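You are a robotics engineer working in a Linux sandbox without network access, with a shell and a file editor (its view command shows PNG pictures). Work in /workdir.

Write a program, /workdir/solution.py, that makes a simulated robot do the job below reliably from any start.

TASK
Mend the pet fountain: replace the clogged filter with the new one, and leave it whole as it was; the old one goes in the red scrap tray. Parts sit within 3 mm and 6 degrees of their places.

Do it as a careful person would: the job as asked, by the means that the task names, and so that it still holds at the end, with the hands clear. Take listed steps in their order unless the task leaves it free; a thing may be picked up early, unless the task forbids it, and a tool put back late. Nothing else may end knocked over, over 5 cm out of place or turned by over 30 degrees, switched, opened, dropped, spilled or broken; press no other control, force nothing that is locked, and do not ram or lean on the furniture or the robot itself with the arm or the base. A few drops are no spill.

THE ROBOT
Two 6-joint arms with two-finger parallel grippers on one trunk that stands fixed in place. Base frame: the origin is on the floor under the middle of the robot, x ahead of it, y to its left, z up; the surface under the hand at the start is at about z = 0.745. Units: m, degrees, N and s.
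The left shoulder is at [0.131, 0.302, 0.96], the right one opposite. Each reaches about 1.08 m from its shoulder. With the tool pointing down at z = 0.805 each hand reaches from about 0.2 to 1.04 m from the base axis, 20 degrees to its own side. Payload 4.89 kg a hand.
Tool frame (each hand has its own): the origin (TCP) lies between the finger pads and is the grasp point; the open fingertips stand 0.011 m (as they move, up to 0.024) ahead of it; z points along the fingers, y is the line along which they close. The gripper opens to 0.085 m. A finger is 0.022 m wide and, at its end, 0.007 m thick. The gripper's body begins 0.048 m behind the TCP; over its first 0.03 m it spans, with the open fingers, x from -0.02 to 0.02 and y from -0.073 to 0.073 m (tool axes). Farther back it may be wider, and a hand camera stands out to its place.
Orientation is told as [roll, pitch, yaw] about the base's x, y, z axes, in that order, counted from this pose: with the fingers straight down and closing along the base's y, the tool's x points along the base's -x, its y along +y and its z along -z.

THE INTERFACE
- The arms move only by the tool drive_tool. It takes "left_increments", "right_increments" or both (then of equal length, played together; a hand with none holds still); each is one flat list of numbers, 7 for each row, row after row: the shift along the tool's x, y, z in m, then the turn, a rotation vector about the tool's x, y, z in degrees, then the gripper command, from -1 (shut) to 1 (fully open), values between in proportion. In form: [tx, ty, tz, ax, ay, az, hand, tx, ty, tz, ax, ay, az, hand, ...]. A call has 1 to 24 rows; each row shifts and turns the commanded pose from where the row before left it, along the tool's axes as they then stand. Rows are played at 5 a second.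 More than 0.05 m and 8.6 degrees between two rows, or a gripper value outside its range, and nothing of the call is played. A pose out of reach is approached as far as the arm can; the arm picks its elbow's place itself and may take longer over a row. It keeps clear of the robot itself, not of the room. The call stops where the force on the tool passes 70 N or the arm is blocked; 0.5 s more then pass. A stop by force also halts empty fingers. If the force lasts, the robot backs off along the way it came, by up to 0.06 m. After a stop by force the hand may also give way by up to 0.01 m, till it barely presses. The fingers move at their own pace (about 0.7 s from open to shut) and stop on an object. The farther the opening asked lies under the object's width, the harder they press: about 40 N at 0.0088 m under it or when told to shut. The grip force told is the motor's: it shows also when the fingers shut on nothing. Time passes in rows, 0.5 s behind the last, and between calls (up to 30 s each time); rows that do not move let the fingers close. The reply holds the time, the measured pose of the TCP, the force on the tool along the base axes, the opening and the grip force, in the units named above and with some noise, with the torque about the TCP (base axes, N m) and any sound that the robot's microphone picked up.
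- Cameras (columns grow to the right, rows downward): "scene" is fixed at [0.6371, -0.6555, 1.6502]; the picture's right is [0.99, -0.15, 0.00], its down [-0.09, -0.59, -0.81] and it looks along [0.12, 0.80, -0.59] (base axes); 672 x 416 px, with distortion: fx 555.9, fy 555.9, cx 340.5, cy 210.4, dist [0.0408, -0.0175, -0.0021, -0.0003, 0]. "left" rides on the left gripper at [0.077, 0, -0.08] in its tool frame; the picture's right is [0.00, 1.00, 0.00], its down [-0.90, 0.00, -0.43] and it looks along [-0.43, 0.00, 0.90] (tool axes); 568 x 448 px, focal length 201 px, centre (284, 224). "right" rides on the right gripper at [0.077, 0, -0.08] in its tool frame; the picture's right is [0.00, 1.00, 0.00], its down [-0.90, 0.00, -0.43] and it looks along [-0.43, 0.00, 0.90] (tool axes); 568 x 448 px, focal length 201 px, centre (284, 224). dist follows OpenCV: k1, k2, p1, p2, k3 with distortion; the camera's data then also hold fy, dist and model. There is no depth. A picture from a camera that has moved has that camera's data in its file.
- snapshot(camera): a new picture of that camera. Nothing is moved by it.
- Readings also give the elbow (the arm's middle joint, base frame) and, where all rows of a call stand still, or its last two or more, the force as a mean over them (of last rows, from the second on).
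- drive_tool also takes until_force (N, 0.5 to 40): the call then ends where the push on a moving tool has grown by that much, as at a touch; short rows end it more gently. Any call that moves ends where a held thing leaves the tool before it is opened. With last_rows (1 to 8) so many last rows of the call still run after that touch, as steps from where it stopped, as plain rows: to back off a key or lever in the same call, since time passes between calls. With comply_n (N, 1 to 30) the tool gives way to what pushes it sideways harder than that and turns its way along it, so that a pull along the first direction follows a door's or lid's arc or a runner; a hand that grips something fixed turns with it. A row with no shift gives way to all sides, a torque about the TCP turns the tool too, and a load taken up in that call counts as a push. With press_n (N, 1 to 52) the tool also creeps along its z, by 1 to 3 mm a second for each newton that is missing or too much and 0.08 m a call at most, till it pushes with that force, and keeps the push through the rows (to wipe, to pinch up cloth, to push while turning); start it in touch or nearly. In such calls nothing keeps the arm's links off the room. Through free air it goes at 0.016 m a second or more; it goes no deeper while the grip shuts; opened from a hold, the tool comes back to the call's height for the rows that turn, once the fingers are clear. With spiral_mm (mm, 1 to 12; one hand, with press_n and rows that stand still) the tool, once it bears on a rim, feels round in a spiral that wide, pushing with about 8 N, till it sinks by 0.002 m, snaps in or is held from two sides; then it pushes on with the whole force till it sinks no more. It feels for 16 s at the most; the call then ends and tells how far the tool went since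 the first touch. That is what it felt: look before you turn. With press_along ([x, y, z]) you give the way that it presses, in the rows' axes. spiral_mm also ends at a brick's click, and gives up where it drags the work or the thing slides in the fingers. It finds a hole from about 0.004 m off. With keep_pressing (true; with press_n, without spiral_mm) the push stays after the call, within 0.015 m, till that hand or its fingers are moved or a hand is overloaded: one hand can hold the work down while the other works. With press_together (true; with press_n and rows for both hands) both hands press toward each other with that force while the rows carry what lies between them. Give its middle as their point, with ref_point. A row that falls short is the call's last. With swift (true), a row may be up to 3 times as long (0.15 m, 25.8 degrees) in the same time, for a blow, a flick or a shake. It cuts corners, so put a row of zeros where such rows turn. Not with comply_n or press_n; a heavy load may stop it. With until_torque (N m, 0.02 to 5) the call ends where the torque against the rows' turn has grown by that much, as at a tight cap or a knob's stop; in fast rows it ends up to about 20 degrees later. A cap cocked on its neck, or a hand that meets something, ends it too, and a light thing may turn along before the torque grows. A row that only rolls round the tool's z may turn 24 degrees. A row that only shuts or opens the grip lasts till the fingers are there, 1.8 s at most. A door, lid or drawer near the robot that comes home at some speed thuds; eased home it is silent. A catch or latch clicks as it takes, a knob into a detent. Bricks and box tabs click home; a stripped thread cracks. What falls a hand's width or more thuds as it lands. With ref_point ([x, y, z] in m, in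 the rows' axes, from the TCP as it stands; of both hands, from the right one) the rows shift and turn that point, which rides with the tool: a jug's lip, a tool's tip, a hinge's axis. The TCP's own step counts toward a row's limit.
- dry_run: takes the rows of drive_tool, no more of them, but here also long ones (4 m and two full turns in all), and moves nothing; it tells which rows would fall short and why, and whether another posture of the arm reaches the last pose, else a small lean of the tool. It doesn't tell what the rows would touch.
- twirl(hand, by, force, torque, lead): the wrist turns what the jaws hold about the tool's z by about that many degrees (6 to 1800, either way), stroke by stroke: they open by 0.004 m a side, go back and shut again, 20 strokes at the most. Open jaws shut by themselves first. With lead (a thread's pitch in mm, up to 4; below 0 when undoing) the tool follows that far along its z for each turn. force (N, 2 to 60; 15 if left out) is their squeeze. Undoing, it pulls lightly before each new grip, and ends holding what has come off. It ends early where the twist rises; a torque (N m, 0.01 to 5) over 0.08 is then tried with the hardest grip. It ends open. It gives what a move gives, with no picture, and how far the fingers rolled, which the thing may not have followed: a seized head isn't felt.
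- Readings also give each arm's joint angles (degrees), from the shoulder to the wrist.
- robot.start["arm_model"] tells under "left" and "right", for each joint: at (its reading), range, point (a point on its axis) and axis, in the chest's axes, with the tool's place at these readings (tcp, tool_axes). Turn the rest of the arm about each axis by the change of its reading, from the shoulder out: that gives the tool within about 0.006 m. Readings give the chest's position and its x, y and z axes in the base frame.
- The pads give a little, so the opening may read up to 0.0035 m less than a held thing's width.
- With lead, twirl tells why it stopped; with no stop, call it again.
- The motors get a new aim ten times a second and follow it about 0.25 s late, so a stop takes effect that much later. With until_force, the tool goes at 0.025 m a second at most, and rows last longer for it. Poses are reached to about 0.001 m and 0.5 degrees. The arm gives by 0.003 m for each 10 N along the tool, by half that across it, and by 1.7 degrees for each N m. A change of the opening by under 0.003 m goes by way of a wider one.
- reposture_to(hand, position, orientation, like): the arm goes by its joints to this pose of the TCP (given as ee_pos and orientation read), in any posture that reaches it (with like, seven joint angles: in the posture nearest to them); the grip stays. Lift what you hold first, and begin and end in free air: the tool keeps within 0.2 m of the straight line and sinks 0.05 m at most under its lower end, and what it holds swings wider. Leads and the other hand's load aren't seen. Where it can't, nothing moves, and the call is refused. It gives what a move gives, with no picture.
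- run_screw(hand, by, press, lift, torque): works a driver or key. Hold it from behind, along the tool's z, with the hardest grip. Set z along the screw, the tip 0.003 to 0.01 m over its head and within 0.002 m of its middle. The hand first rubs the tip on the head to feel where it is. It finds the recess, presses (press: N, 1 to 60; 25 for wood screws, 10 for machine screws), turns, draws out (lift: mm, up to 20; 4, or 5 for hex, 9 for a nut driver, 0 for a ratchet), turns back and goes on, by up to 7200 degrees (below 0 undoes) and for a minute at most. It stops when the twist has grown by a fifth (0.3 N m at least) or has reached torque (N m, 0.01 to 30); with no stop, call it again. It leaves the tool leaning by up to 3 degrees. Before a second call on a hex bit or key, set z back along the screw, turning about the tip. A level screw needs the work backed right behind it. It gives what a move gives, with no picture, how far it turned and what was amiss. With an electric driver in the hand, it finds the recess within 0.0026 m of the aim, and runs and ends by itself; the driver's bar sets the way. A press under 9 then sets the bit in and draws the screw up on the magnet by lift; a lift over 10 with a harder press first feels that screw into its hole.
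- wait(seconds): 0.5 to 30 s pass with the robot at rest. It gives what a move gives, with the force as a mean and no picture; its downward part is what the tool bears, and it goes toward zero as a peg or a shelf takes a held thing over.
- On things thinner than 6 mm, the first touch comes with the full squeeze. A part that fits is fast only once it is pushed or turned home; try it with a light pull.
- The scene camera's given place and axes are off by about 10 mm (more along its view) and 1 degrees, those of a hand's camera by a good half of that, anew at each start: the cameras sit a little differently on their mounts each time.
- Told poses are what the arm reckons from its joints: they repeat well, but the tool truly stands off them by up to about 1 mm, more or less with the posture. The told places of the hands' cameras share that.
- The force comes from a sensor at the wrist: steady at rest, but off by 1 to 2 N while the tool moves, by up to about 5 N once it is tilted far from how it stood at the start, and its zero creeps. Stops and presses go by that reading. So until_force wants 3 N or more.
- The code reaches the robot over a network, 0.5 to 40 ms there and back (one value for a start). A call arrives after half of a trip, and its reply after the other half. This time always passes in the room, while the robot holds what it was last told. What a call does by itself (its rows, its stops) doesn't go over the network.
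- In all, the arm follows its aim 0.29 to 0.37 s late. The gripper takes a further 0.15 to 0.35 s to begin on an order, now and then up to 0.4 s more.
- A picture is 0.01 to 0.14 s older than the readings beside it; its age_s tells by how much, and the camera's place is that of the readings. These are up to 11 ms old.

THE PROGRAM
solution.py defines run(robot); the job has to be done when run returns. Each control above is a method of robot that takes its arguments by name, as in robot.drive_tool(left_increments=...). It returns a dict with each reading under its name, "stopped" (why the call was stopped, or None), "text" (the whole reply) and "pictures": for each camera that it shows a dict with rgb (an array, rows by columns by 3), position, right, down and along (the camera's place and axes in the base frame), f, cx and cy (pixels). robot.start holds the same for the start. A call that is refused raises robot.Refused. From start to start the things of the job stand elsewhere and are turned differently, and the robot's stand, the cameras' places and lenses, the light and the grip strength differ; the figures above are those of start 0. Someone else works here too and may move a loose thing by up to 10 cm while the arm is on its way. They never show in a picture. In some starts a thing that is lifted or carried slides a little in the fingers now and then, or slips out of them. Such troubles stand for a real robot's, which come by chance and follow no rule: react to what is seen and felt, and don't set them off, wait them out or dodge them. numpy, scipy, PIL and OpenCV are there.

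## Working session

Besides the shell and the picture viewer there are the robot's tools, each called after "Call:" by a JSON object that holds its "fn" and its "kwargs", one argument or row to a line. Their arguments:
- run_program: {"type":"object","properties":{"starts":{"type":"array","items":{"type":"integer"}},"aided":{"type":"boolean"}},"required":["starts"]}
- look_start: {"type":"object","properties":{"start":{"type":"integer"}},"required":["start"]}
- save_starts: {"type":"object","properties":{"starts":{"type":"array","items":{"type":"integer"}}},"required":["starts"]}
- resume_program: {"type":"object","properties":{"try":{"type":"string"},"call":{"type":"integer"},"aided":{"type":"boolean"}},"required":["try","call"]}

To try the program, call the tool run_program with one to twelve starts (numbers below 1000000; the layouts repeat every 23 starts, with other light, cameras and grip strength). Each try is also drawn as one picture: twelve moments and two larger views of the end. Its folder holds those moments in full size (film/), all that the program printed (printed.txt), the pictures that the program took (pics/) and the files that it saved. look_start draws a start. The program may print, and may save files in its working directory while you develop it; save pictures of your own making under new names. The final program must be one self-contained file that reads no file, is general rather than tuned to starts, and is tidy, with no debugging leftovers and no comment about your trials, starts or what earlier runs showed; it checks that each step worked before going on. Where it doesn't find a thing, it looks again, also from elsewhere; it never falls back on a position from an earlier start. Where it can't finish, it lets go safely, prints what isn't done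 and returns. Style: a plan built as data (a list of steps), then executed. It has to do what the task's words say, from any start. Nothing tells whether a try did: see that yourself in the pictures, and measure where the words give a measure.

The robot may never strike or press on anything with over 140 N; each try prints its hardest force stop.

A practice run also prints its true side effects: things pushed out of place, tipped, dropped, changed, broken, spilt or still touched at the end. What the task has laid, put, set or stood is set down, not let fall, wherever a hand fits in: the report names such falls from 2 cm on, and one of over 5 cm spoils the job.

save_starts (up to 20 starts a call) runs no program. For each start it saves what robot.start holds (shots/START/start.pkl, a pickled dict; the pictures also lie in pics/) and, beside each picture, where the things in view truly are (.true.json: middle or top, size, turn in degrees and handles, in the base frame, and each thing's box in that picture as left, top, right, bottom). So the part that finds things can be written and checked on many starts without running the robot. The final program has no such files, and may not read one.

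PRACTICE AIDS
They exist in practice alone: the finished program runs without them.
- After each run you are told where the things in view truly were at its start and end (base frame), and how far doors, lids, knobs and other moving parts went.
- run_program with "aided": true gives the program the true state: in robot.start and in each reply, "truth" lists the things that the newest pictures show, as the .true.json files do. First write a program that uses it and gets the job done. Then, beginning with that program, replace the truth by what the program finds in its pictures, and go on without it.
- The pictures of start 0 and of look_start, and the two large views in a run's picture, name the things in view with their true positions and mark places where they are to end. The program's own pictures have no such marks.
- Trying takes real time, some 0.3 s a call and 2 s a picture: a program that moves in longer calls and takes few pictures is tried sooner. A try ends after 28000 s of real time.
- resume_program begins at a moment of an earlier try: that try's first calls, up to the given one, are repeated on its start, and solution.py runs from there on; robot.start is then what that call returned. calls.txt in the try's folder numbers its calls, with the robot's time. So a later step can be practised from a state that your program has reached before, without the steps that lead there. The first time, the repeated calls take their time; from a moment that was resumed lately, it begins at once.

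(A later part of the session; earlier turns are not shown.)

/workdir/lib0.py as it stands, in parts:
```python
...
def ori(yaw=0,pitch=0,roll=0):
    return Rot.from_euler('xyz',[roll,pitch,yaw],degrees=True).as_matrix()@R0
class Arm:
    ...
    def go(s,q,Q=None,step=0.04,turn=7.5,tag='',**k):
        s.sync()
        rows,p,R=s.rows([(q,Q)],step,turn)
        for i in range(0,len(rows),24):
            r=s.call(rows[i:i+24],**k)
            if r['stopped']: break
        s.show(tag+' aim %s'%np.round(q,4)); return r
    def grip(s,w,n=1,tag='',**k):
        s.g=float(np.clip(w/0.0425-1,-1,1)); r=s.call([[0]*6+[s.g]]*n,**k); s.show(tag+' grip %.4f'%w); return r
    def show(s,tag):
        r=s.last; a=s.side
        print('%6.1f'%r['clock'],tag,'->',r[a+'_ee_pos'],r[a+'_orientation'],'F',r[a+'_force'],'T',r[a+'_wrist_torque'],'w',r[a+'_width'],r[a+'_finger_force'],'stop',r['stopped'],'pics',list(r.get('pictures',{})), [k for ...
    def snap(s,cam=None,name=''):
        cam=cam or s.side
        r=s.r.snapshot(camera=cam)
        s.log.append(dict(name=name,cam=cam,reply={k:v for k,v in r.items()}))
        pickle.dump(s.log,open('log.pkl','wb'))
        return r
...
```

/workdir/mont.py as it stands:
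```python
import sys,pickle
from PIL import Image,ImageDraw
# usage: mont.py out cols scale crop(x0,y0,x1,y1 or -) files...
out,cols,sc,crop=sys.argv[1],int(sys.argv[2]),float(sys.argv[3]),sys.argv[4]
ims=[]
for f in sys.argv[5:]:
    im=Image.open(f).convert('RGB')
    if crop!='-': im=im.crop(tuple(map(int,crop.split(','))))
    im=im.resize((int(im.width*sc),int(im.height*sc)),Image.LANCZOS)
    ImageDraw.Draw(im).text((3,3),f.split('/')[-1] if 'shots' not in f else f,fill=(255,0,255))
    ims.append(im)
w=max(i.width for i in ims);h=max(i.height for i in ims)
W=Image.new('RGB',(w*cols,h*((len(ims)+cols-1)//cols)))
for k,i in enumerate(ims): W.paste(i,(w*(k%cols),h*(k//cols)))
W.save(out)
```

View /workdir/my/m.png

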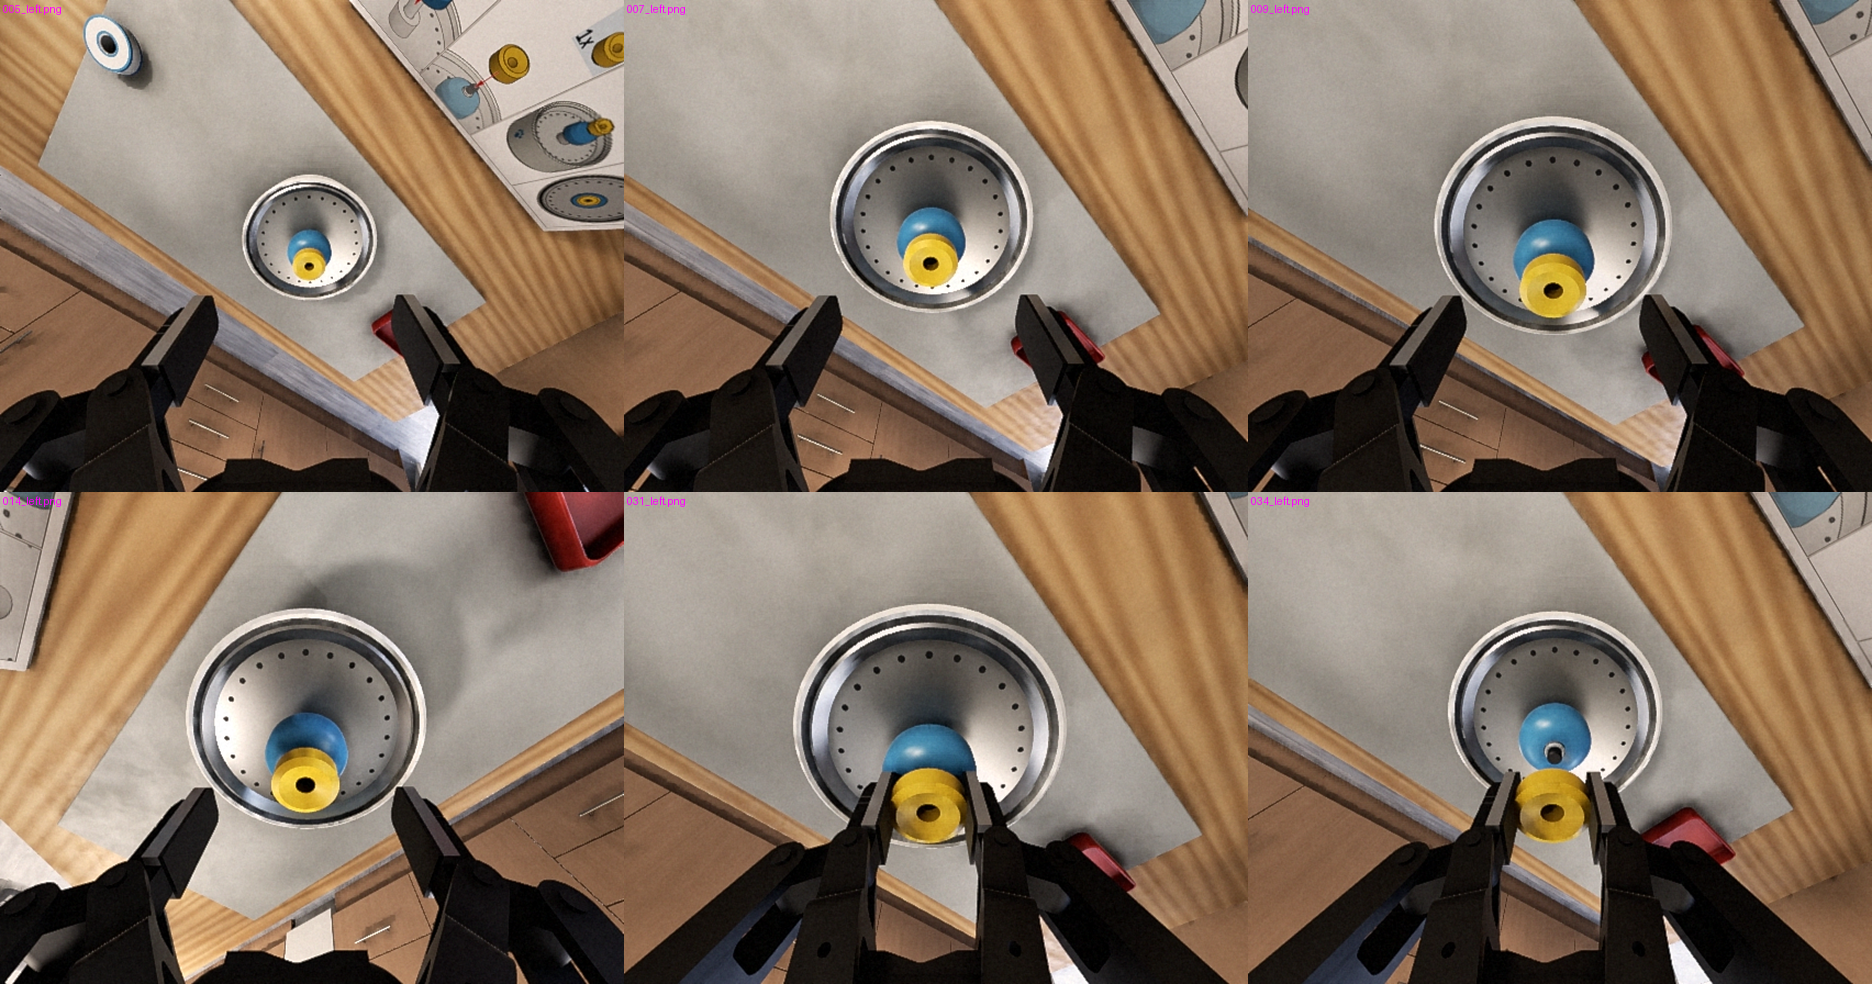

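```bash
cd /workdir; cat >> lib0.py <<'E'
def tip(w): return 0.011+np.sqrt(0.0571**2-(w/2-0.0049)**2)-0.043
def short(r,skip=('pet scrap','grey pet board','red scrap tray')):
    for t in r.get('truth',[]):
        if t['name'] not in skip: print('      *',t['name'],t.get('centre'),t['size'],t['yaw'],t.get('tilt'),t.get('foot_top_z'))
def heard(r):
    return [l for l in r['text'].split('\n') if 'heard' in l]
E
sed -i "s/, \[k for k in r if 'sound' in k and r\[k\]\] )/, heard(r))/; s/'pics',list(r.get('pictures',{})),//" lib0.py
cat > exp.py <<'E'
def run(robot):
    a=Arm(robot); b=Arm(robot,'right')
    T={t['name']:t for t in robot.start['truth']}
    c=np.array(T['yellow spout']['centre'])[:2]
    u=np.array([1,1])/2**.5; v=np.array([-1,1])/2**.5
    b.go([0.45,-0.35,1.12])
    a.go([a.p[0],a.p[1],1.1],ori(0))
    a.go([c[0]-0.15,c[1]-0.1,1.1],ori(0))
    def take(w,ztip,zfoot,spot,name):
        z=ztip+tip(w)
        a.g=min(1,(w+0.02)/0.0425-1)
        a.go([*c,0.93],ori(0)); short(a.snap(name=name+' above'))
        a.go([*c,z],ori(0),step=0.02)
        a.grip(w-0.007); a.snap(name=name+' gripped')
        for k in range(4):
            a.go([*c,z+0.002*(k+1)],ori(0),step=0.002)
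        up=z+0.87-zfoot
        a.go([*c,up],ori(0),step=0.01); short(a.snap(name=name+' lifted'))
        a.go([*spot,up],ori(0))
        a.go([*spot,z-zfoot+0.755+0.01],ori(0),step=0.02)
        a.go([*spot,z-zfoot+0.755-0.005],ori(0),step=0.003,until_force=3)
        a.grip(w+0.02)
        a.go([*spot,0.86],ori(0),step=0.02); short(a.snap(name=name+' parked'))
        a.go([*spot,0.93],ori(0))
    take(0.036,0.853,0.852,c-0.27*u+0.07*v,'spout')
    take(0.054,0.827,0.826,c-0.19*u+0.07*v,'dome')
    a.go([*c,0.93],ori(0)); short(a.snap(name='disc above'))
    a.go([*c,0.88],ori(0)); short(a.snap(name='disc above'))
    a.go([c[0]+0.0,c[1],0.9],ori(0,-25)); short(a.snap(name='disc side'))
    a.snap('scene')
E
cat lib0.py exp.py > solution.py
```

```text
(no output)
```

Call:
{"fn": "run_program", "kwargs": {
  "starts": [3],
  "aided": true
}}

```text
start 3: the program ran to its end; ended at 53 s after 46 calls; force stops 0; side effects: none; picture: runs/004_start3/film.png
truly, at the start (base frame, m): new filter middle [0.667, 0.024, 0.764], turned -165.0 degrees; drinking disc middle [0.884, 0.234, 0.815], turned 45.0 degrees; blue fountain dome middle [0.884, 0.234, 0.837], turned 45.0 degrees; yellow spout middle [0.884, 0.234, 0.86], turned 45.0 degrees; pet scrap top [1.085, 0.414, 0.759], turned 45.0 degrees
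truly, at the end (base frame, m): new filter middle [0.667, 0.024, 0.764], turned -165.0 degrees; drinking disc middle [0.884, 0.234, 0.815], turned 45.0 degrees; blue fountain dome middle [0.7, 0.149, 0.766], turned 45.0 degrees; yellow spout middle [0.643, 0.092, 0.763], turned 45.0 degrees; pet scrap top [1.085, 0.414, 0.759], turned 45.0 degrees; pet fountain bowl middle [0.884, 0.234, 0.807], turned 45.0 degrees; grey pet board middle [0.909, 0.209, 0.75], turned 45.0 degrees; red scrap tray middle [1.085, 0.414, 0.766], turned 45.0 degrees; pet fountain leaflet middle [0.684, 0.5, 0.878], turned 51.0 degrees
766] [0.054, 0.054, 0.023] 45.0 0 [0.755, 0.778]
      * yellow spout [0.643, 0.092, 0.763] [0.036, 0.036, 0.017] 45.0 0 [0.755, 0.772]
      * pet fountain bowl [0.884, 0.234, 0.807] [0.173, 0.173, 0.105] 45.0 0 [0.755, 0.86]
      * pet fountain leaflet [0.684, 0.5, 0.878] [0.42, 0.193, 0.265] 51.0 0 [0.745, 1.01]
  48.9  aim [0.7002 0.1491 0.93  ] -> [0.7001, 0.1486, 0.9299] [0.3, 0.0, -0.3] F [0.3, -0.1, 0.3] T [0.02, 0.02, 0.01] w 0.0745 0.0 stop None []
  50.8  aim [0.884 0.234 0.93 ] -> [0.8831, 0.235, 0.9297] [0.1, 0.1, 0.1] F [-0.1, 0.2, -0.2] T [0.0, -0.01, 0.01] w 0.0745 0.1 stop None []
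      * new filter [0.667, 0.024, 0.764] [0.046, 0.046, 0.018] -165.0 0 [0.755, 0.773]
      * drinking disc [0.884, 0.234, 0.815] [0.156, 0.156, 0.022] 45.0 0 [0.804, 0.826]
      * blue fountain dome [0.7, 0.149, 0.766] [0.054, 0.054, 0.023] 45.0 0 [0.755, 0.778]
      * yellow spout [0.643, 0.092, 0.763] [0.036, 0.036, 0.017] 45.0 0 [0.755, 0.772]
      * pet fountain bowl [0.884, 0.234, 0.807] [0.173, 0.173, 0.105] 45.0 0 [0.755, 0.86]
      * pet fountain leaflet [0.684, 0.5, 0.878] [0.42, 0.193, 0.265] 51.0 0 [0.745, 1.01]
  51.9  aim [0.884 0.234 0.88 ] -> [0.8845, 0.2335, 0.8809] [0.2, 0.0, 0.1] F [-0.2, -0.1, 0.3] T [0.02, -0.02, 0.03] w 0.0745 0.1 stop None []
      * new filter [0.667, 0.024, 0.764] [0.046, 0.046, 0.018] -165.0 0 [0.755, 0.773]
      * drinking disc [0.884, 0.234, 0.815] [0.156, 0.156, 0.022] 45.0 0 [0.804, 0.826]
      * blue fountain dome [0.7, 0.149, 0.766] [0.054, 0.054, 0.023] 45.0 0 [0.755, 0.778]
      * yellow spout [0.643, 0.092, 0.763] [0.036, 0.036, 0.017] 45.0 0 [0.755, 0.772]
      * pet fountain bowl [0.884, 0.234, 0.807] [0.173, 0.173, 0.105] 45.0 0 [0.755, 0.86]
      * pet fountain leaflet [0.684, 0.5, 0.878] [0.42, 0.193, 0.265] 51.0 0 [0.745, 1.01]
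  53.4  aim [0.884 0.234 0.9  ] -> [0.8838, 0.234, 0.9006] [-0.3, -25.3, 0.2] F [0.6, 0.2, 0.7] T [-0.01, 0.07, -0.05] w 0.0745 0.1 stop None []
      * new filter [0.667, 0.024, 0.764] [0.046, 0.046, 0.018] -165.0 0 [0.755, 0.773]
      * drinking disc [0.884, 0.234, 0.815] [0.156, 0.156, 0.022] 45.0 0 [0.804, 0.826]
      * blue fountain dome [0.7, 0.149, 0.766] [0.054, 0.054, 0.023] 45.0 0 [0.755, 0.778]
      * yellow spout [0.643, 0.092, 0.763] [0.036, 0.036, 0.017] 45.0 0 [0.755, 0.772]
      * pet fountain bowl [0.884, 0.234, 0.807] [0.173, 0.173, 0.105] 45.0 0 [0.755, 0.86]
      * pet fountain leaflet [0.684, 0.5, 0.878] [0.42, 0.193, 0.265] 51.0 0 [0.745, 1.01]
```

```bash
cd /workdir; grep -v "^      \*" runs/004_start3/printed.txt | cut -c1-200 | sed -n 4,40p; ls runs/004_start3/pics/*.png; P=runs/004_start3/pics; F=($(ls $P/*left.png)); python3 mont.py my/m.png 3 1.1 - ${F[4]} ${F[6]} ${F[7]} ${F[8]} ${F[10]} ${F[11]}
```

```text
   7.9  aim [0.884 0.234 0.93 ] -> [0.8843, 0.2339, 0.9299] [-0.2, 0.0, 0.2] F [-0.6, 0.3, 0.1] T [-0.04, -0.09, 0.02] w 0.0565 0.1 stop None []
   9.2  aim [0.884  0.234  0.8766] -> [0.884, 0.2339, 0.8776] [-0.1, 0.0, -0.3] F [0.1, 0.7, -0.2] T [-0.11, 0.03, 0.03] w 0.0565 0.1 stop None []
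  11.6  grip 0.0290 -> [0.884, 0.2341, 0.8776] [-0.1, 0.0, -0.3] F [0.1, 0.8, 0.2] T [-0.1, 0.02, 0.04] w 0.0348 22.8 stop None []
  13.4  aim [0.884  0.234  0.8786] -> [0.8841, 0.2341, 0.8776] [-0.1, 0.0, 0.1] F [-0.4, 0.4, -2.4] T [-0.06, -0.03, -0.02] w 0.0348 23.3 stop None []
  15.4  aim [0.884  0.234  0.8806] -> [0.884, 0.2334, 0.8813] [0.0, 0.0, 0.2] F [0.2, 1.1, 0.6] T [-0.04, 0.06, 0.02] w 0.0348 23.3 stop None ['heard: pop']
  16.2  aim [0.884  0.234  0.8826] -> [0.8842, 0.2345, 0.8824] [0.0, 0.0, -0.3] F [0.3, 0.4, -0.4] T [-0.05, 0.06, 0.0] w 0.0348 22.7 stop None []
  17.3  aim [0.884  0.234  0.8846] -> [0.8833, 0.2333, 0.8846] [0.0, 0.0, 0.2] F [0.1, 0.3, -0.3] T [-0.03, 0.03, 0.01] w 0.0348 23.2 stop None []
  18.4  aim [0.884  0.234  0.8946] -> [0.8847, 0.2343, 0.8945] [0.0, 0.0, 0.2] F [0.8, 0.5, -0.7] T [-0.06, 0.11, 0.01] w 0.0348 23.2 stop None []
  20.5  aim [0.6436 0.0926 0.8946] -> [0.642, 0.0938, 0.8944] [0.4, -0.1, -0.3] F [0.6, -0.1, -0.1] T [0.04, 0.11, 0.01] w 0.0348 23.5 stop None []
  22.4  aim [0.6436 0.0926 0.7896] -> [0.6441, 0.0921, 0.789] [-0.2, 0.0, -0.3] F [0.1, 0.2, -0.6] T [-0.03, 0.03, 0.01] w 0.0348 23.3 stop None []
  23.9  aim [0.6436 0.0926 0.7746] -> [0.6443, 0.092, 0.7808] [-0.1, 0.0, 0.2] F [0.5, 0.1, 1.1] T [-0.03, 0.05, 0.01] w 0.0348 23.1 stop stopped in row 5 (left hand): the force on the tool changed by
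  25.4  grip 0.0560 -> [0.6443, 0.092, 0.7808] [-0.1, 0.0, 0.2] F [-0.1, 0.4, 0.2] T [-0.07, 0.0, 0.01] w 0.056 0.2 stop None []
  26.9  aim [0.6436 0.0926 0.86  ] -> [0.6432, 0.0929, 0.8599] [-0.1, 0.0, 0.2] F [0.5, 0.3, -0.7] T [-0.03, 0.08, -0.01] w 0.056 0.0 stop None []
  27.9  aim [0.6436 0.0926 0.93  ] -> [0.6432, 0.0928, 0.9299] [-0.2, -0.1, -0.3] F [0.1, 0.2, -0.3] T [-0.02, 0.03, 0.02] w 0.056 0.0 stop None []
  30.0  aim [0.884 0.234 0.93 ] -> [0.8837, 0.2345, 0.9295] [0.3, 0.2, 0.1] F [-0.1, 0.6, 0.4] T [-0.08, 0.01, 0.0] w 0.074 0.0 stop None []
  31.7  aim [0.884  0.234  0.8476] -> [0.8841, 0.2331, 0.848] [0.3, 0.0, 0.2] F [0.0, 0.3, -0.1] T [-0.07, 0.01, 0.02] w 0.074 0.0 stop None []
  33.9  grip 0.0470 -> [0.8842, 0.2335, 0.8481] [-0.1, 0.1, 0.2] F [0.2, 0.8, 0.2] T [-0.09, 0.04, 0.01] w 0.0525 22.6 stop None []
  34.9  aim [0.884  0.234  0.8496] -> [0.8843, 0.234, 0.8496] [0.2, -0.4, -0.3] F [-0.1, 0.0, -0.1] T [0.0, -0.02, 0.0] w 0.0525 22.6 stop None []
  35.9  aim [0.884  0.234  0.8516] -> [0.8837, 0.2344, 0.8514] [-0.2, 0.1, 0.2] F [1.0, 0.3, -0.2] T [-0.06, 0.06, 0.0] w 0.0525 22.6 stop None []
  37.0  aim [0.884  0.234  0.8536] -> [0.8842, 0.234, 0.8541] [-0.1, 0.1, 0.2] F [0.7, 0.1, -1.1] T [-0.01, 0.11, 0.01] w 0.0525 22.8 stop None []
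  37.9  aim [0.884  0.234  0.8556] -> [0.8841, 0.234, 0.855] [0.4, 0.0, -0.4] F [0.7, 0.2, -0.9] T [-0.02, 0.12, 0.0] w 0.0525 22.6 stop None []
  39.4  aim [0.884  0.234  0.8916] -> [0.8842, 0.2341, 0.8921] [-0.2, 0.0, 0.2] F [-0.7, -0.1, -0.5] T [0.01, -0.1, 0.02] w 0.0525 22.5 stop None []
  41.3  aim [0.7002 0.1491 0.8916] -> [0.6999, 0.1494, 0.8916] [-0.2, 0.0, 0.2] F [0.1, 0.3, -0.7] T [-0.02, 0.03, 0.0] w 0.0525 22.3 stop None []
  43.1  aim [0.7002 0.1491 0.7866] -> [0.7, 0.1493, 0.787] [0.3, 0.1, -0.4] F [0.5, 0.4, -0.3] T [-0.05, 0.09, 0.01] w 0.0525 22.6 stop None []
  44.9  aim [0.7002 0.1491 0.7716] -> [0.7003, 0.1489, 0.7776] [-0.2, 0.2, 0.1] F [0.5, -0.3, 0.3] T [0.05, 0.04, 0.02] w 0.052 22.4 stop stopped in row 6 (left hand): the force on the tool changed by
  46.1  grip 0.0740 -> [0.7003, 0.1489, 0.7777] [-0.2, 0.2, 0.1] F [0.7, -0.4, -0.1] T [0.06, 0.09, 0.02] w 0.0745 0.1 stop None []
  47.8  aim [0.7002 0.1491 0.86  ] -> [0.6993, 0.1492, 0.8601] [-0.3, -0.3, 0.2] F [0.4, 0.3, -0.4] T [-0.04, 0.07, 0.02] w 0.0745 0.0 stop None []
  48.9  aim [0.7002 0.1491 0.93  ] -> [0.7001, 0.1486, 0.9299] [0.3, 0.0, -0.3] F [0.3, -0.1, 0.3] T [0.02, 0.02, 0.01] w 0.0745 0.0 stop None []
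  50.8  aim [0.884 0.234 0.93 ] -> [0.8831, 0.235, 0.9297] [0.1, 0.1, 0.1] F [-0.1, 0.2, -0.2] T [0.0, -0.01, 0.01] w 0.0745 0.1 stop None []
  51.9  aim [0.884 0.234 0.88 ] -> [0.8845, 0.2335, 0.8809] [0.2, 0.0, 0.1] F [-0.2, -0.1, 0.3] T [0.02, -0.02, 0.03] w 0.0745 0.1 stop None []
  53.4  aim [0.884 0.234 0.9  ] -> [0.8838, 0.234, 0.9006] [-0.3, -25.3, 0.2] F [0.6, 0.2, 0.7] T [-0.01, 0.07, -0.05] w 0.0745 0.1 stop None []
runs/004_start3/pics/000_left.png
runs/004_start3/pics/000_right.png
runs/004_start3/pics/000_scene.png
runs/004_start3/pics/006_left.png
runs/004_start3/pics/010_left.png
runs/004_start3/pics/017_left.png
runs/004_start3/pics/024_left.png
runs/004_start3/pics/028_left.png
runs/004_start3/pics/032_left.png
runs/004_start3/pics/039_left.png
runs/004_start3/pics/046_left.png
runs/004_start3/pics/050_left.png
runs/004_start3/pics/052_left.png
runs/004_start3/pics/054_left.png
runs/004_start3/pics/055_scene.png
```

View /workdir/my/m.png

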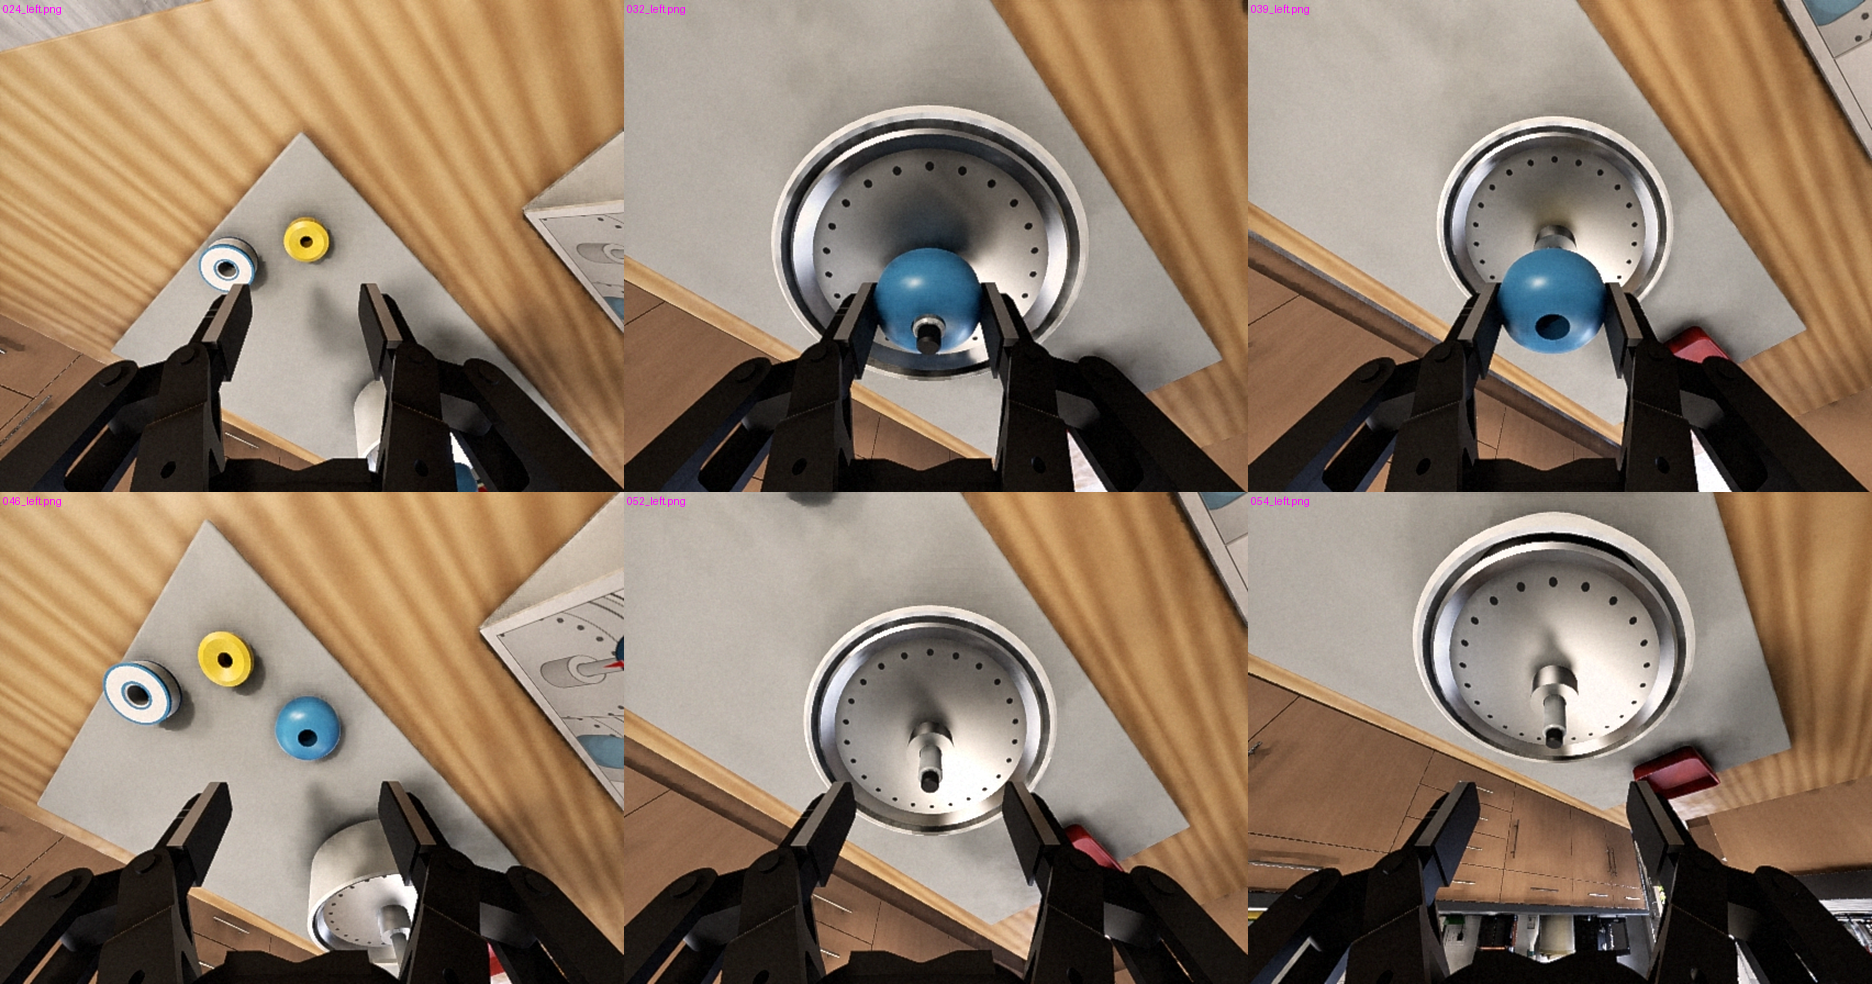

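```bash
cd /workdir; tail -3 runs/004_start3/calls.txt; cat > exp.py <<'E'
def run(robot):
    a=Arm(robot)
    c=np.array([0.884,0.234])
    u=np.array([1,1])/2**.5; v=np.array([-1,1])/2**.5
    def take(w,ztip,zfoot,spot,name):
        z=ztip+tip(w)
        a.g=min(1,(w+0.02)/0.0425-1)
        a.go([*c,0.93],ori(0)); a.snap(name=name+' above')
        a.go([*c,z],ori(0),step=0.02)
        a.grip(w-0.009); a.snap(name=name+' gripped')
        for k in range(2):
            a.go([*c,z+0.003*(k+1)],ori(0),step=0.002)
        up=z+0.87-zfoot
        a.go([*c,up],ori(0),step=0.01); short(a.snap(name=name+' lifted'))
        a.snap('scene')
        a.go([*spot,up],ori(0))
        a.go([*spot,z-zfoot+0.755+0.01],ori(0),step=0.02)
        a.go([*spot,z-zfoot+0.755-0.005],ori(0),step=0.003,until_force=3)
        a.grip(w+0.02)
        a.go([*spot,0.86],ori(0),step=0.02); a.snap(name=name+' parked')
        a.go([*spot,0.93],ori(0))
    take(0.028,0.810,0.804,c-0.19*u-0.10*v,'disc')
    a.go([*c,0.93],ori(0)); short(a.snap(name='cover above'))
    a.go([*c,0.88],ori(0)); a.snap(name='cover above')
    a.go([c[0]+0.0,c[1],0.9],ori(0,-25)); a.snap(name='cover side')
    a.snap('scene')
E
cat lib0.py exp.py > solution.py
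```

```text
44 53.4 s drive_tool
45 53.4 s snapshot
46 53.4 s snapshot
```

Call:
{"fn": "resume_program", "kwargs": {
  "try": "004_start3",
  "call": 45,
  "aided": true
}}

```text
start 3: the program ran to its end; ended at 76 s after 24 calls; force stops 0; side effects: none; picture: runs/005_start3/film.png
truly, at the start (base frame, m): new filter middle [0.667, 0.024, 0.764], turned -165.0 degrees; drinking disc middle [0.884, 0.234, 0.815], turned 45.0 degrees; blue fountain dome middle [0.884, 0.234, 0.837], turned 45.0 degrees; yellow spout middle [0.884, 0.234, 0.86], turned 45.0 degrees; pet scrap top [1.085, 0.414, 0.759], turned 45.0 degrees
truly, at the end (base frame, m): filter cage middle [0.882, 0.229, 0.836], turned 37.0 degrees; new filter middle [0.667, 0.024, 0.764], turned -165.0 degrees; drinking disc middle [0.82, 0.029, 0.766], turned 45.0 degrees; blue fountain dome middle [0.7, 0.149, 0.766], turned 45.0 degrees; yellow spout middle [0.643, 0.092, 0.763], turned 45.0 degrees; clogged filter middle [0.884, 0.233, 0.791], turned 45.0 degrees; pet scrap top [1.085, 0.414, 0.759], turned 45.0 degrees; pet fountain bowl middle [0.884, 0.234, 0.807], turned 45.0 degrees; grey pet board middle [0.909, 0.209, 0.75], turned 45.0 degrees; red scrap tray middle [1.085, 0.414, 0.766], turned 45.0 degrees; pet fountain leaflet middle [0.684, 0.5, 0.878], turned 51.0 degrees
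me [0.7, 0.149, 0.766] [0.054, 0.054, 0.023] 45.0 0 [0.755, 0.778]
      * yellow spout [0.643, 0.092, 0.763] [0.036, 0.036, 0.017] 45.0 0 [0.755, 0.772]
      * pet fountain bowl [0.884, 0.234, 0.807] [0.173, 0.173, 0.105] 45.0 0 [0.755, 0.86]
      * pet fountain leaflet [0.684, 0.5, 0.878] [0.42, 0.193, 0.265] 51.0 0 [0.745, 1.01]
  64.0  aim [0.8204 0.0289 0.9004] -> [0.8196, 0.0285, 0.8987] [0.1, -0.2, -0.3] F [0.0, 0.0, -1.2] T [-0.01, 0.01, 0.01] w 0.0307 38.3 stop None []
  65.9  aim [0.8204 0.0289 0.7954] -> [0.8203, 0.0291, 0.7964] [0.0, -0.1, 0.3] F [-0.2, 0.5, -0.7] T [-0.05, -0.02, 0.0] w 0.0307 38.5 stop None []
  67.4  aim [0.8204 0.0289 0.7804] -> [0.8202, 0.0293, 0.7884] [0.0, 0.0, 0.2] F [-0.1, 1.1, 1.3] T [-0.09, 0.02, 0.02] w 0.0307 38.8 stop stopped in row 5 (left hand): the force on the tool changed by as much as was asked; the commanded pose now lies on the row's line, as far along as the tool got []
  68.9  grip 0.0480 -> [0.8202, 0.0293, 0.7884] [0.0, 0.0, -0.3] F [0.4, 0.5, 0.4] T [-0.08, 0.05, 0.03] w 0.0485 0.0 stop None []
  70.4  aim [0.8204 0.0289 0.86  ] -> [0.8205, 0.0291, 0.8602] [0.0, -0.1, 0.3] F [0.4, 0.2, -0.6] T [-0.02, 0.08, 0.0] w 0.0485 0.1 stop None []
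  71.5  aim [0.8204 0.0289 0.93  ] -> [0.8208, 0.0289, 0.9299] [0.0, 0.2, -0.3] F [-0.5, 0.4, -0.2] T [-0.06, -0.06, 0.0] w 0.0485 0.1 stop None []
  73.4  aim [0.884 0.234 0.93 ] -> [0.8822, 0.2339, 0.9306] [0.0, 0.0, 0.1] F [-0.1, -0.3, -0.5] T [0.06, -0.02, 0.0] w 0.0485 0.1 stop None []
      * filter cage [0.882, 0.229, 0.836] [0.054, 0.054, 0.034] 37.0 52 [0.798, 0.875]
      * new filter [0.667, 0.024, 0.764] [0.046, 0.046, 0.018] -165.0 0 [0.755, 0.773]
      * drinking disc [0.82, 0.029, 0.766] [0.156, 0.156, 0.022] 45.0 0 [0.755, 0.777]
      * blue fountain dome [0.7, 0.149, 0.766] [0.054, 0.054, 0.023] 45.0 0 [0.755, 0.778]
      * yellow spout [0.643, 0.092, 0.763] [0.036, 0.036, 0.017] 45.0 0 [0.755, 0.772]
      * clogged filter [0.884, 0.233, 0.791] [0.046, 0.046, 0.018] 45.0 0 [0.782, 0.8]
      * pet fountain bowl [0.884, 0.234, 0.807] [0.173, 0.173, 0.105] 45.0 0 [0.755, 0.86]
      * pet fountain leaflet [0.684, 0.5, 0.878] [0.42, 0.193, 0.265] 51.0 0 [0.745, 1.01]
  74.5  aim [0.884 0.234 0.88 ] -> [0.8846, 0.2336, 0.8798] [0.1, 0.0, 0.1] F [0.3, -0.1, 0.0] T [0.04, 0.05, 0.01] w 0.0485 0.1 stop None []
  76.2  aim [0.884 0.234 0.9  ] -> [0.8842, 0.234, 0.8999] [0.0, -25.1, 0.1] F [1.2, 0.4, 0.6] T [-0.03, 0.18, -0.05] w 0.0485 0.0 stop None []
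```

```bash
cd /workdir; cut -c1-200 runs/005_start3/printed.txt | head -22; P=runs/005_start3/pics; ls $P/*.png | tr '\n' ' '; F=($(ls $P/*left.png)); python3 mont.py my/m.png 3 1.1 - ${F[@]: -6}; F=($(ls $P/*scene.png)); python3 mont.py my/m2.png 2 3 200,100,480,340 ${F[@]: -2}
```

```text
  54.9  aim [0.884 0.234 0.93 ] -> [0.8844, 0.234, 0.9289] [0.1, 0.1, 0.1] F [0.2, 0.0, -0.1] T [0.01, 0.04, 0.01] w 0.0485 0.0 stop None []
  56.6  aim [0.884  0.234  0.8344] -> [0.8833, 0.234, 0.8345] [0.1, 0.1, 0.1] F [0.3, 0.2, 0.0] T [-0.03, 0.06, 0.01] w 0.0485 0.0 stop None []
  58.0  grip 0.0190 -> [0.8834, 0.2341, 0.8344] [0.1, 0.1, -0.4] F [-0.3, 0.4, 0.2] T [-0.06, -0.03, 0.01] w 0.0307 38.5 stop None []
  59.1  aim [0.884  0.234  0.8374] -> [0.8844, 0.2339, 0.8369] [0.1, 0.1, 0.1] F [-0.4, 0.2, -1.6] T [-0.04, 0.04, 0.0] w 0.0307 38.6 stop None []
  60.2  aim [0.884  0.234  0.8404] -> [0.8835, 0.2344, 0.8404] [-0.3, -0.2, 0.1] F [0.1, 0.3, -1.9] T [-0.05, 0.03, 0.02] w 0.0307 38.9 stop None []
  62.1  aim [0.884  0.234  0.9004] -> [0.8846, 0.2342, 0.901] [-0.2, 0.3, 0.1] F [0.4, 0.3, -2.3] T [-0.06, 0.08, 0.0] w 0.0307 38.8 stop None []
      * new filter [0.667, 0.024, 0.764] [0.046, 0.046, 0.018] -165.0 0 [0.755, 0.773]
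      * drinking disc [0.885, 0.234, 0.881] [0.156, 0.156, 0.022] 45.0 0 [0.87, 0.893]
      * blue fountain dome [0.7, 0.149, 0.766] [0.054, 0.054, 0.023] 45.0 0 [0.755, 0.778]
      * yellow spout [0.643, 0.092, 0.763] [0.036, 0.036, 0.017] 45.0 0 [0.755, 0.772]
      * pet fountain bowl [0.884, 0.234, 0.807] [0.173, 0.173, 0.105] 45.0 0 [0.755, 0.86]
      * pet fountain leaflet [0.684, 0.5, 0.878] [0.42, 0.193, 0.265] 51.0 0 [0.745, 1.01]
  64.0  aim [0.8204 0.0289 0.9004] -> [0.8196, 0.0285, 0.8987] [0.1, -0.2, -0.3] F [0.0, 0.0, -1.2] T [-0.01, 0.01, 0.01] w 0.0307 38.3 stop None []
  65.9  aim [0.8204 0.0289 0.7954] -> [0.8203, 0.0291, 0.7964] [0.0, -0.1, 0.3] F [-0.2, 0.5, -0.7] T [-0.05, -0.02, 0.0] w 0.0307 38.5 stop None []
  67.4  aim [0.8204 0.0289 0.7804] -> [0.8202, 0.0293, 0.7884] [0.0, 0.0, 0.2] F [-0.1, 1.1, 1.3] T [-0.09, 0.02, 0.02] w 0.0307 38.8 stop stopped in row 5 (left hand): the force on the tool changed b
  68.9  grip 0.0480 -> [0.8202, 0.0293, 0.7884] [0.0, 0.0, -0.3] F [0.4, 0.5, 0.4] T [-0.08, 0.05, 0.03] w 0.0485 0.0 stop None []
  70.4  aim [0.8204 0.0289 0.86  ] -> [0.8205, 0.0291, 0.8602] [0.0, -0.1, 0.3] F [0.4, 0.2, -0.6] T [-0.02, 0.08, 0.0] w 0.0485 0.1 stop None []
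  71.5  aim [0.8204 0.0289 0.93  ] -> [0.8208, 0.0289, 0.9299] [0.0, 0.2, -0.3] F [-0.5, 0.4, -0.2] T [-0.06, -0.06, 0.0] w 0.0485 0.1 stop None []
  73.4  aim [0.884 0.234 0.93 ] -> [0.8822, 0.2339, 0.9306] [0.0, 0.0, 0.1] F [-0.1, -0.3, -0.5] T [0.06, -0.02, 0.0] w 0.0485 0.1 stop None []
      * filter cage [0.882, 0.229, 0.836] [0.054, 0.054, 0.034] 37.0 52 [0.798, 0.875]
      * new filter [0.667, 0.024, 0.764] [0.046, 0.046, 0.018] -165.0 0 [0.755, 0.773]
      * drinking disc [0.82, 0.029, 0.766] [0.156, 0.156, 0.022] 45.0 0 [0.755, 0.777]
runs/005_start3/pics/055_left.png runs/005_start3/pics/057_left.png runs/005_start3/pics/061_left.png runs/005_start3/pics/066_left.png runs/005_start3/pics/067_scene.png runs/005_start3/pics/074_left.png runs/005_start3/pics/078_left.png runs/005_start3/pics/080_left.png runs/005_start3/pics/082_left.png runs/005_start3/pics/083_scene.png 
```

View /workdir/my/m.png

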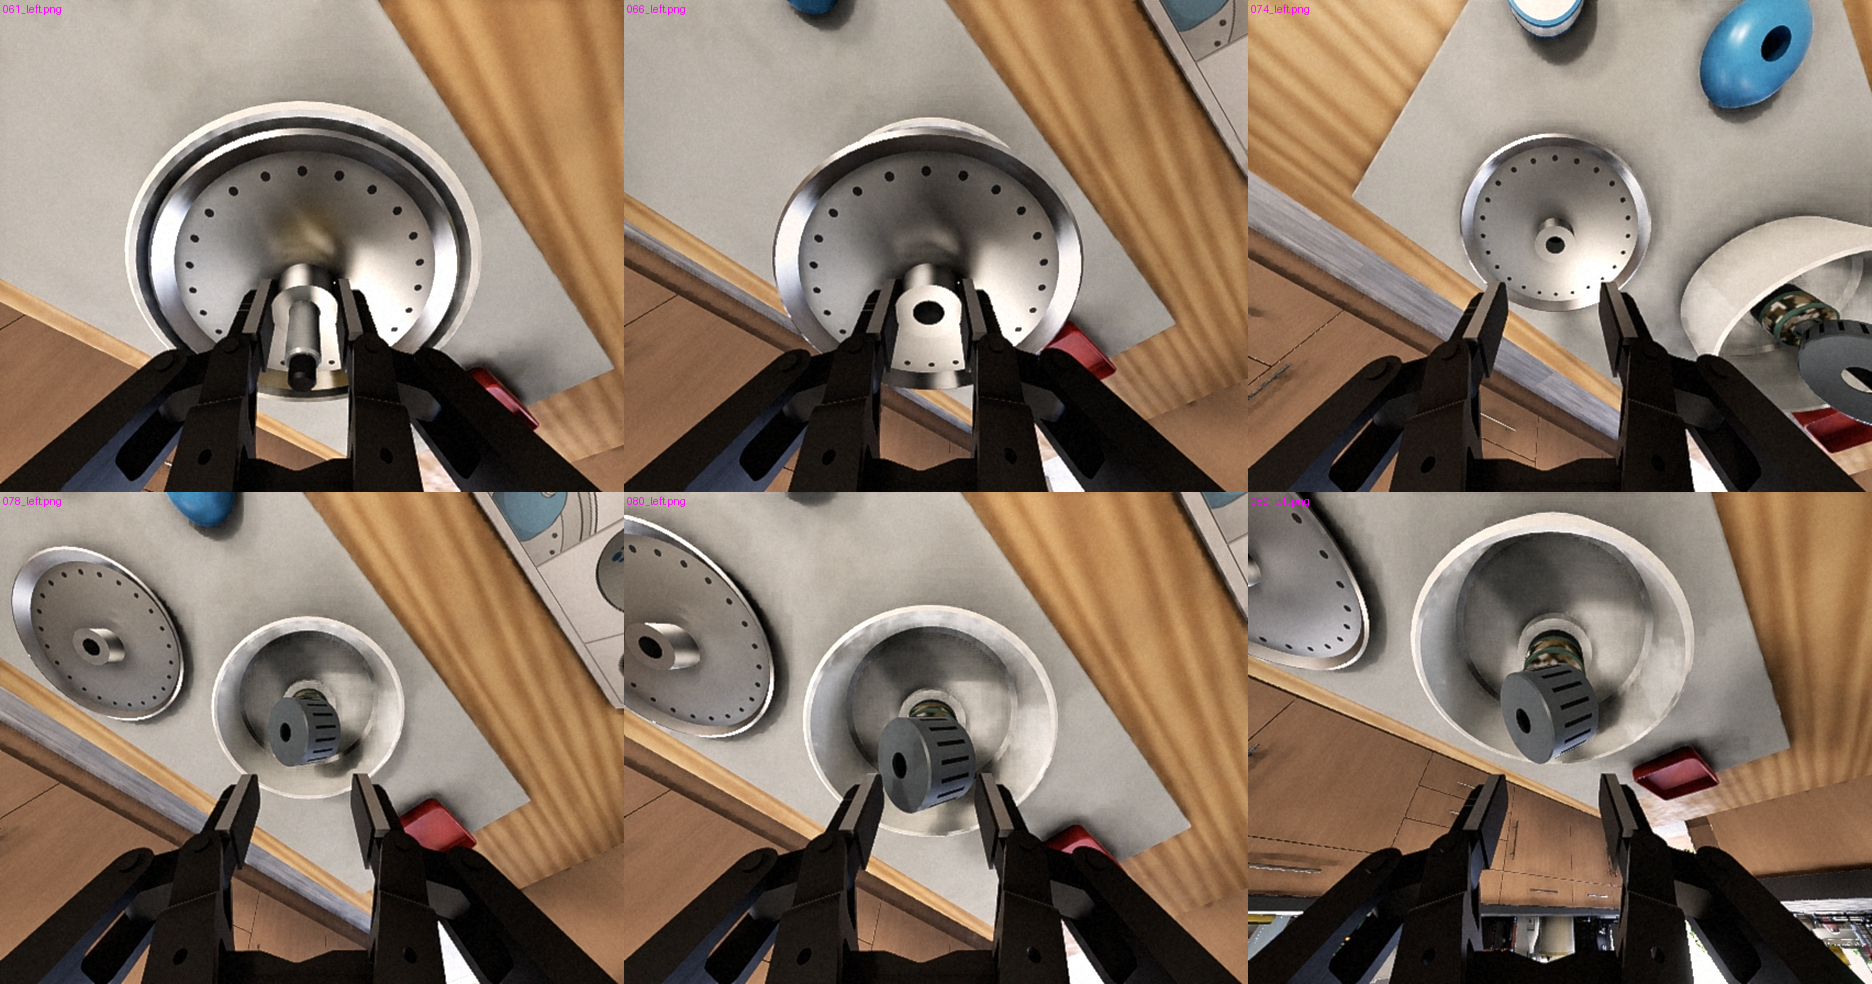

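View /workdir/my/m2.png

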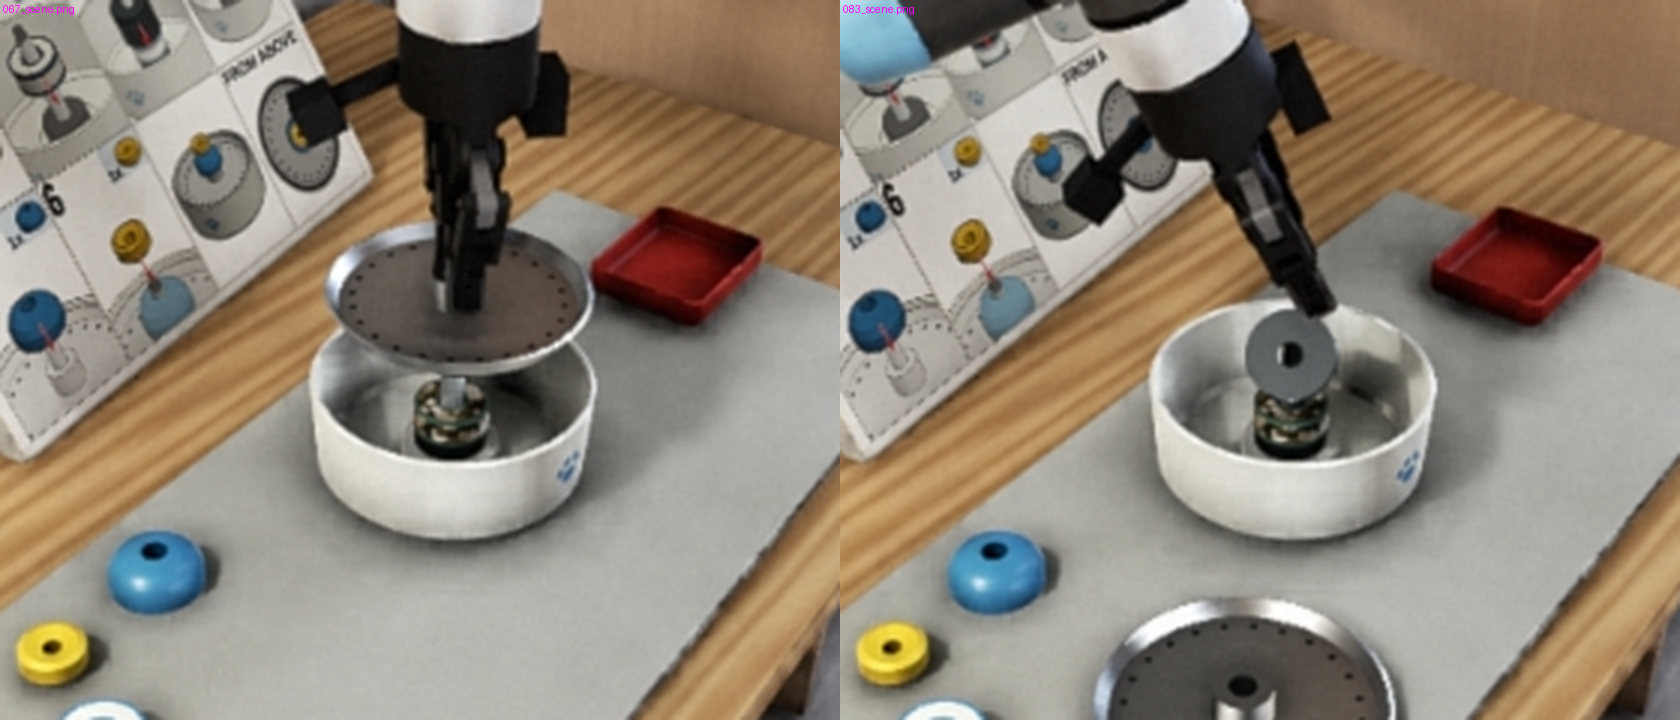

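```bash
cd /workdir; cat > exp.py <<'E'
def run(robot):
    a=Arm(robot); b=Arm(robot,'right')
    c=np.array([0.884,0.234])
    u=np.array([1,1])/2**.5; v=np.array([-1,1])/2**.5
    def cage(r):
        for t in r.get('truth',[]):
            if t['name'] in('filter cage','clogged filter','drinking disc'): print('      *',t['name'],t.get('centre'),t['size'],t['yaw'],t.get('tilt'),t.get('foot_top_z'))
    def wait(t=2):
        r=robot.wait(seconds=t); a.last=r; print('   mean',r.get('left_mean force'),heard(r))
    b.go([0.68,-0.1,0.92],ori(55,-45)); 
    w=0.031; z=0.8344
    a.g=min(1,(w+0.02)/0.0425-1)
    a.go([*c,0.93],ori(0))
    a.go([*c,z],ori(0),step=0.02); wait()
    a.grip(w-0.009); wait()
    for h in (0.004,0.015,0.03,0.045,0.07,0.10):
        a.go([*c,z+h],ori(0),step=0.005); wait(); cage(a.snap('right')); 
    cage(a.snap('scene'))
    wait(20); cage(a.snap('right'))
    spot=c-0.19*u-0.10*v
    a.go([*spot,z+0.1],ori(0)); wait(); cage(a.snap('scene'))
    a.go([*spot,0.83],ori(0),step=0.02); cage(a.snap('scene'))
    a.go([*spot,0.78],ori(0),step=0.003,until_force=3); cage(a.snap('scene'))
    a.go([*spot,0.85],ori(0),step=0.005); cage(a.snap('scene'))
E
cat lib0.py exp.py > solution.py
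```

```text
(no output)
```

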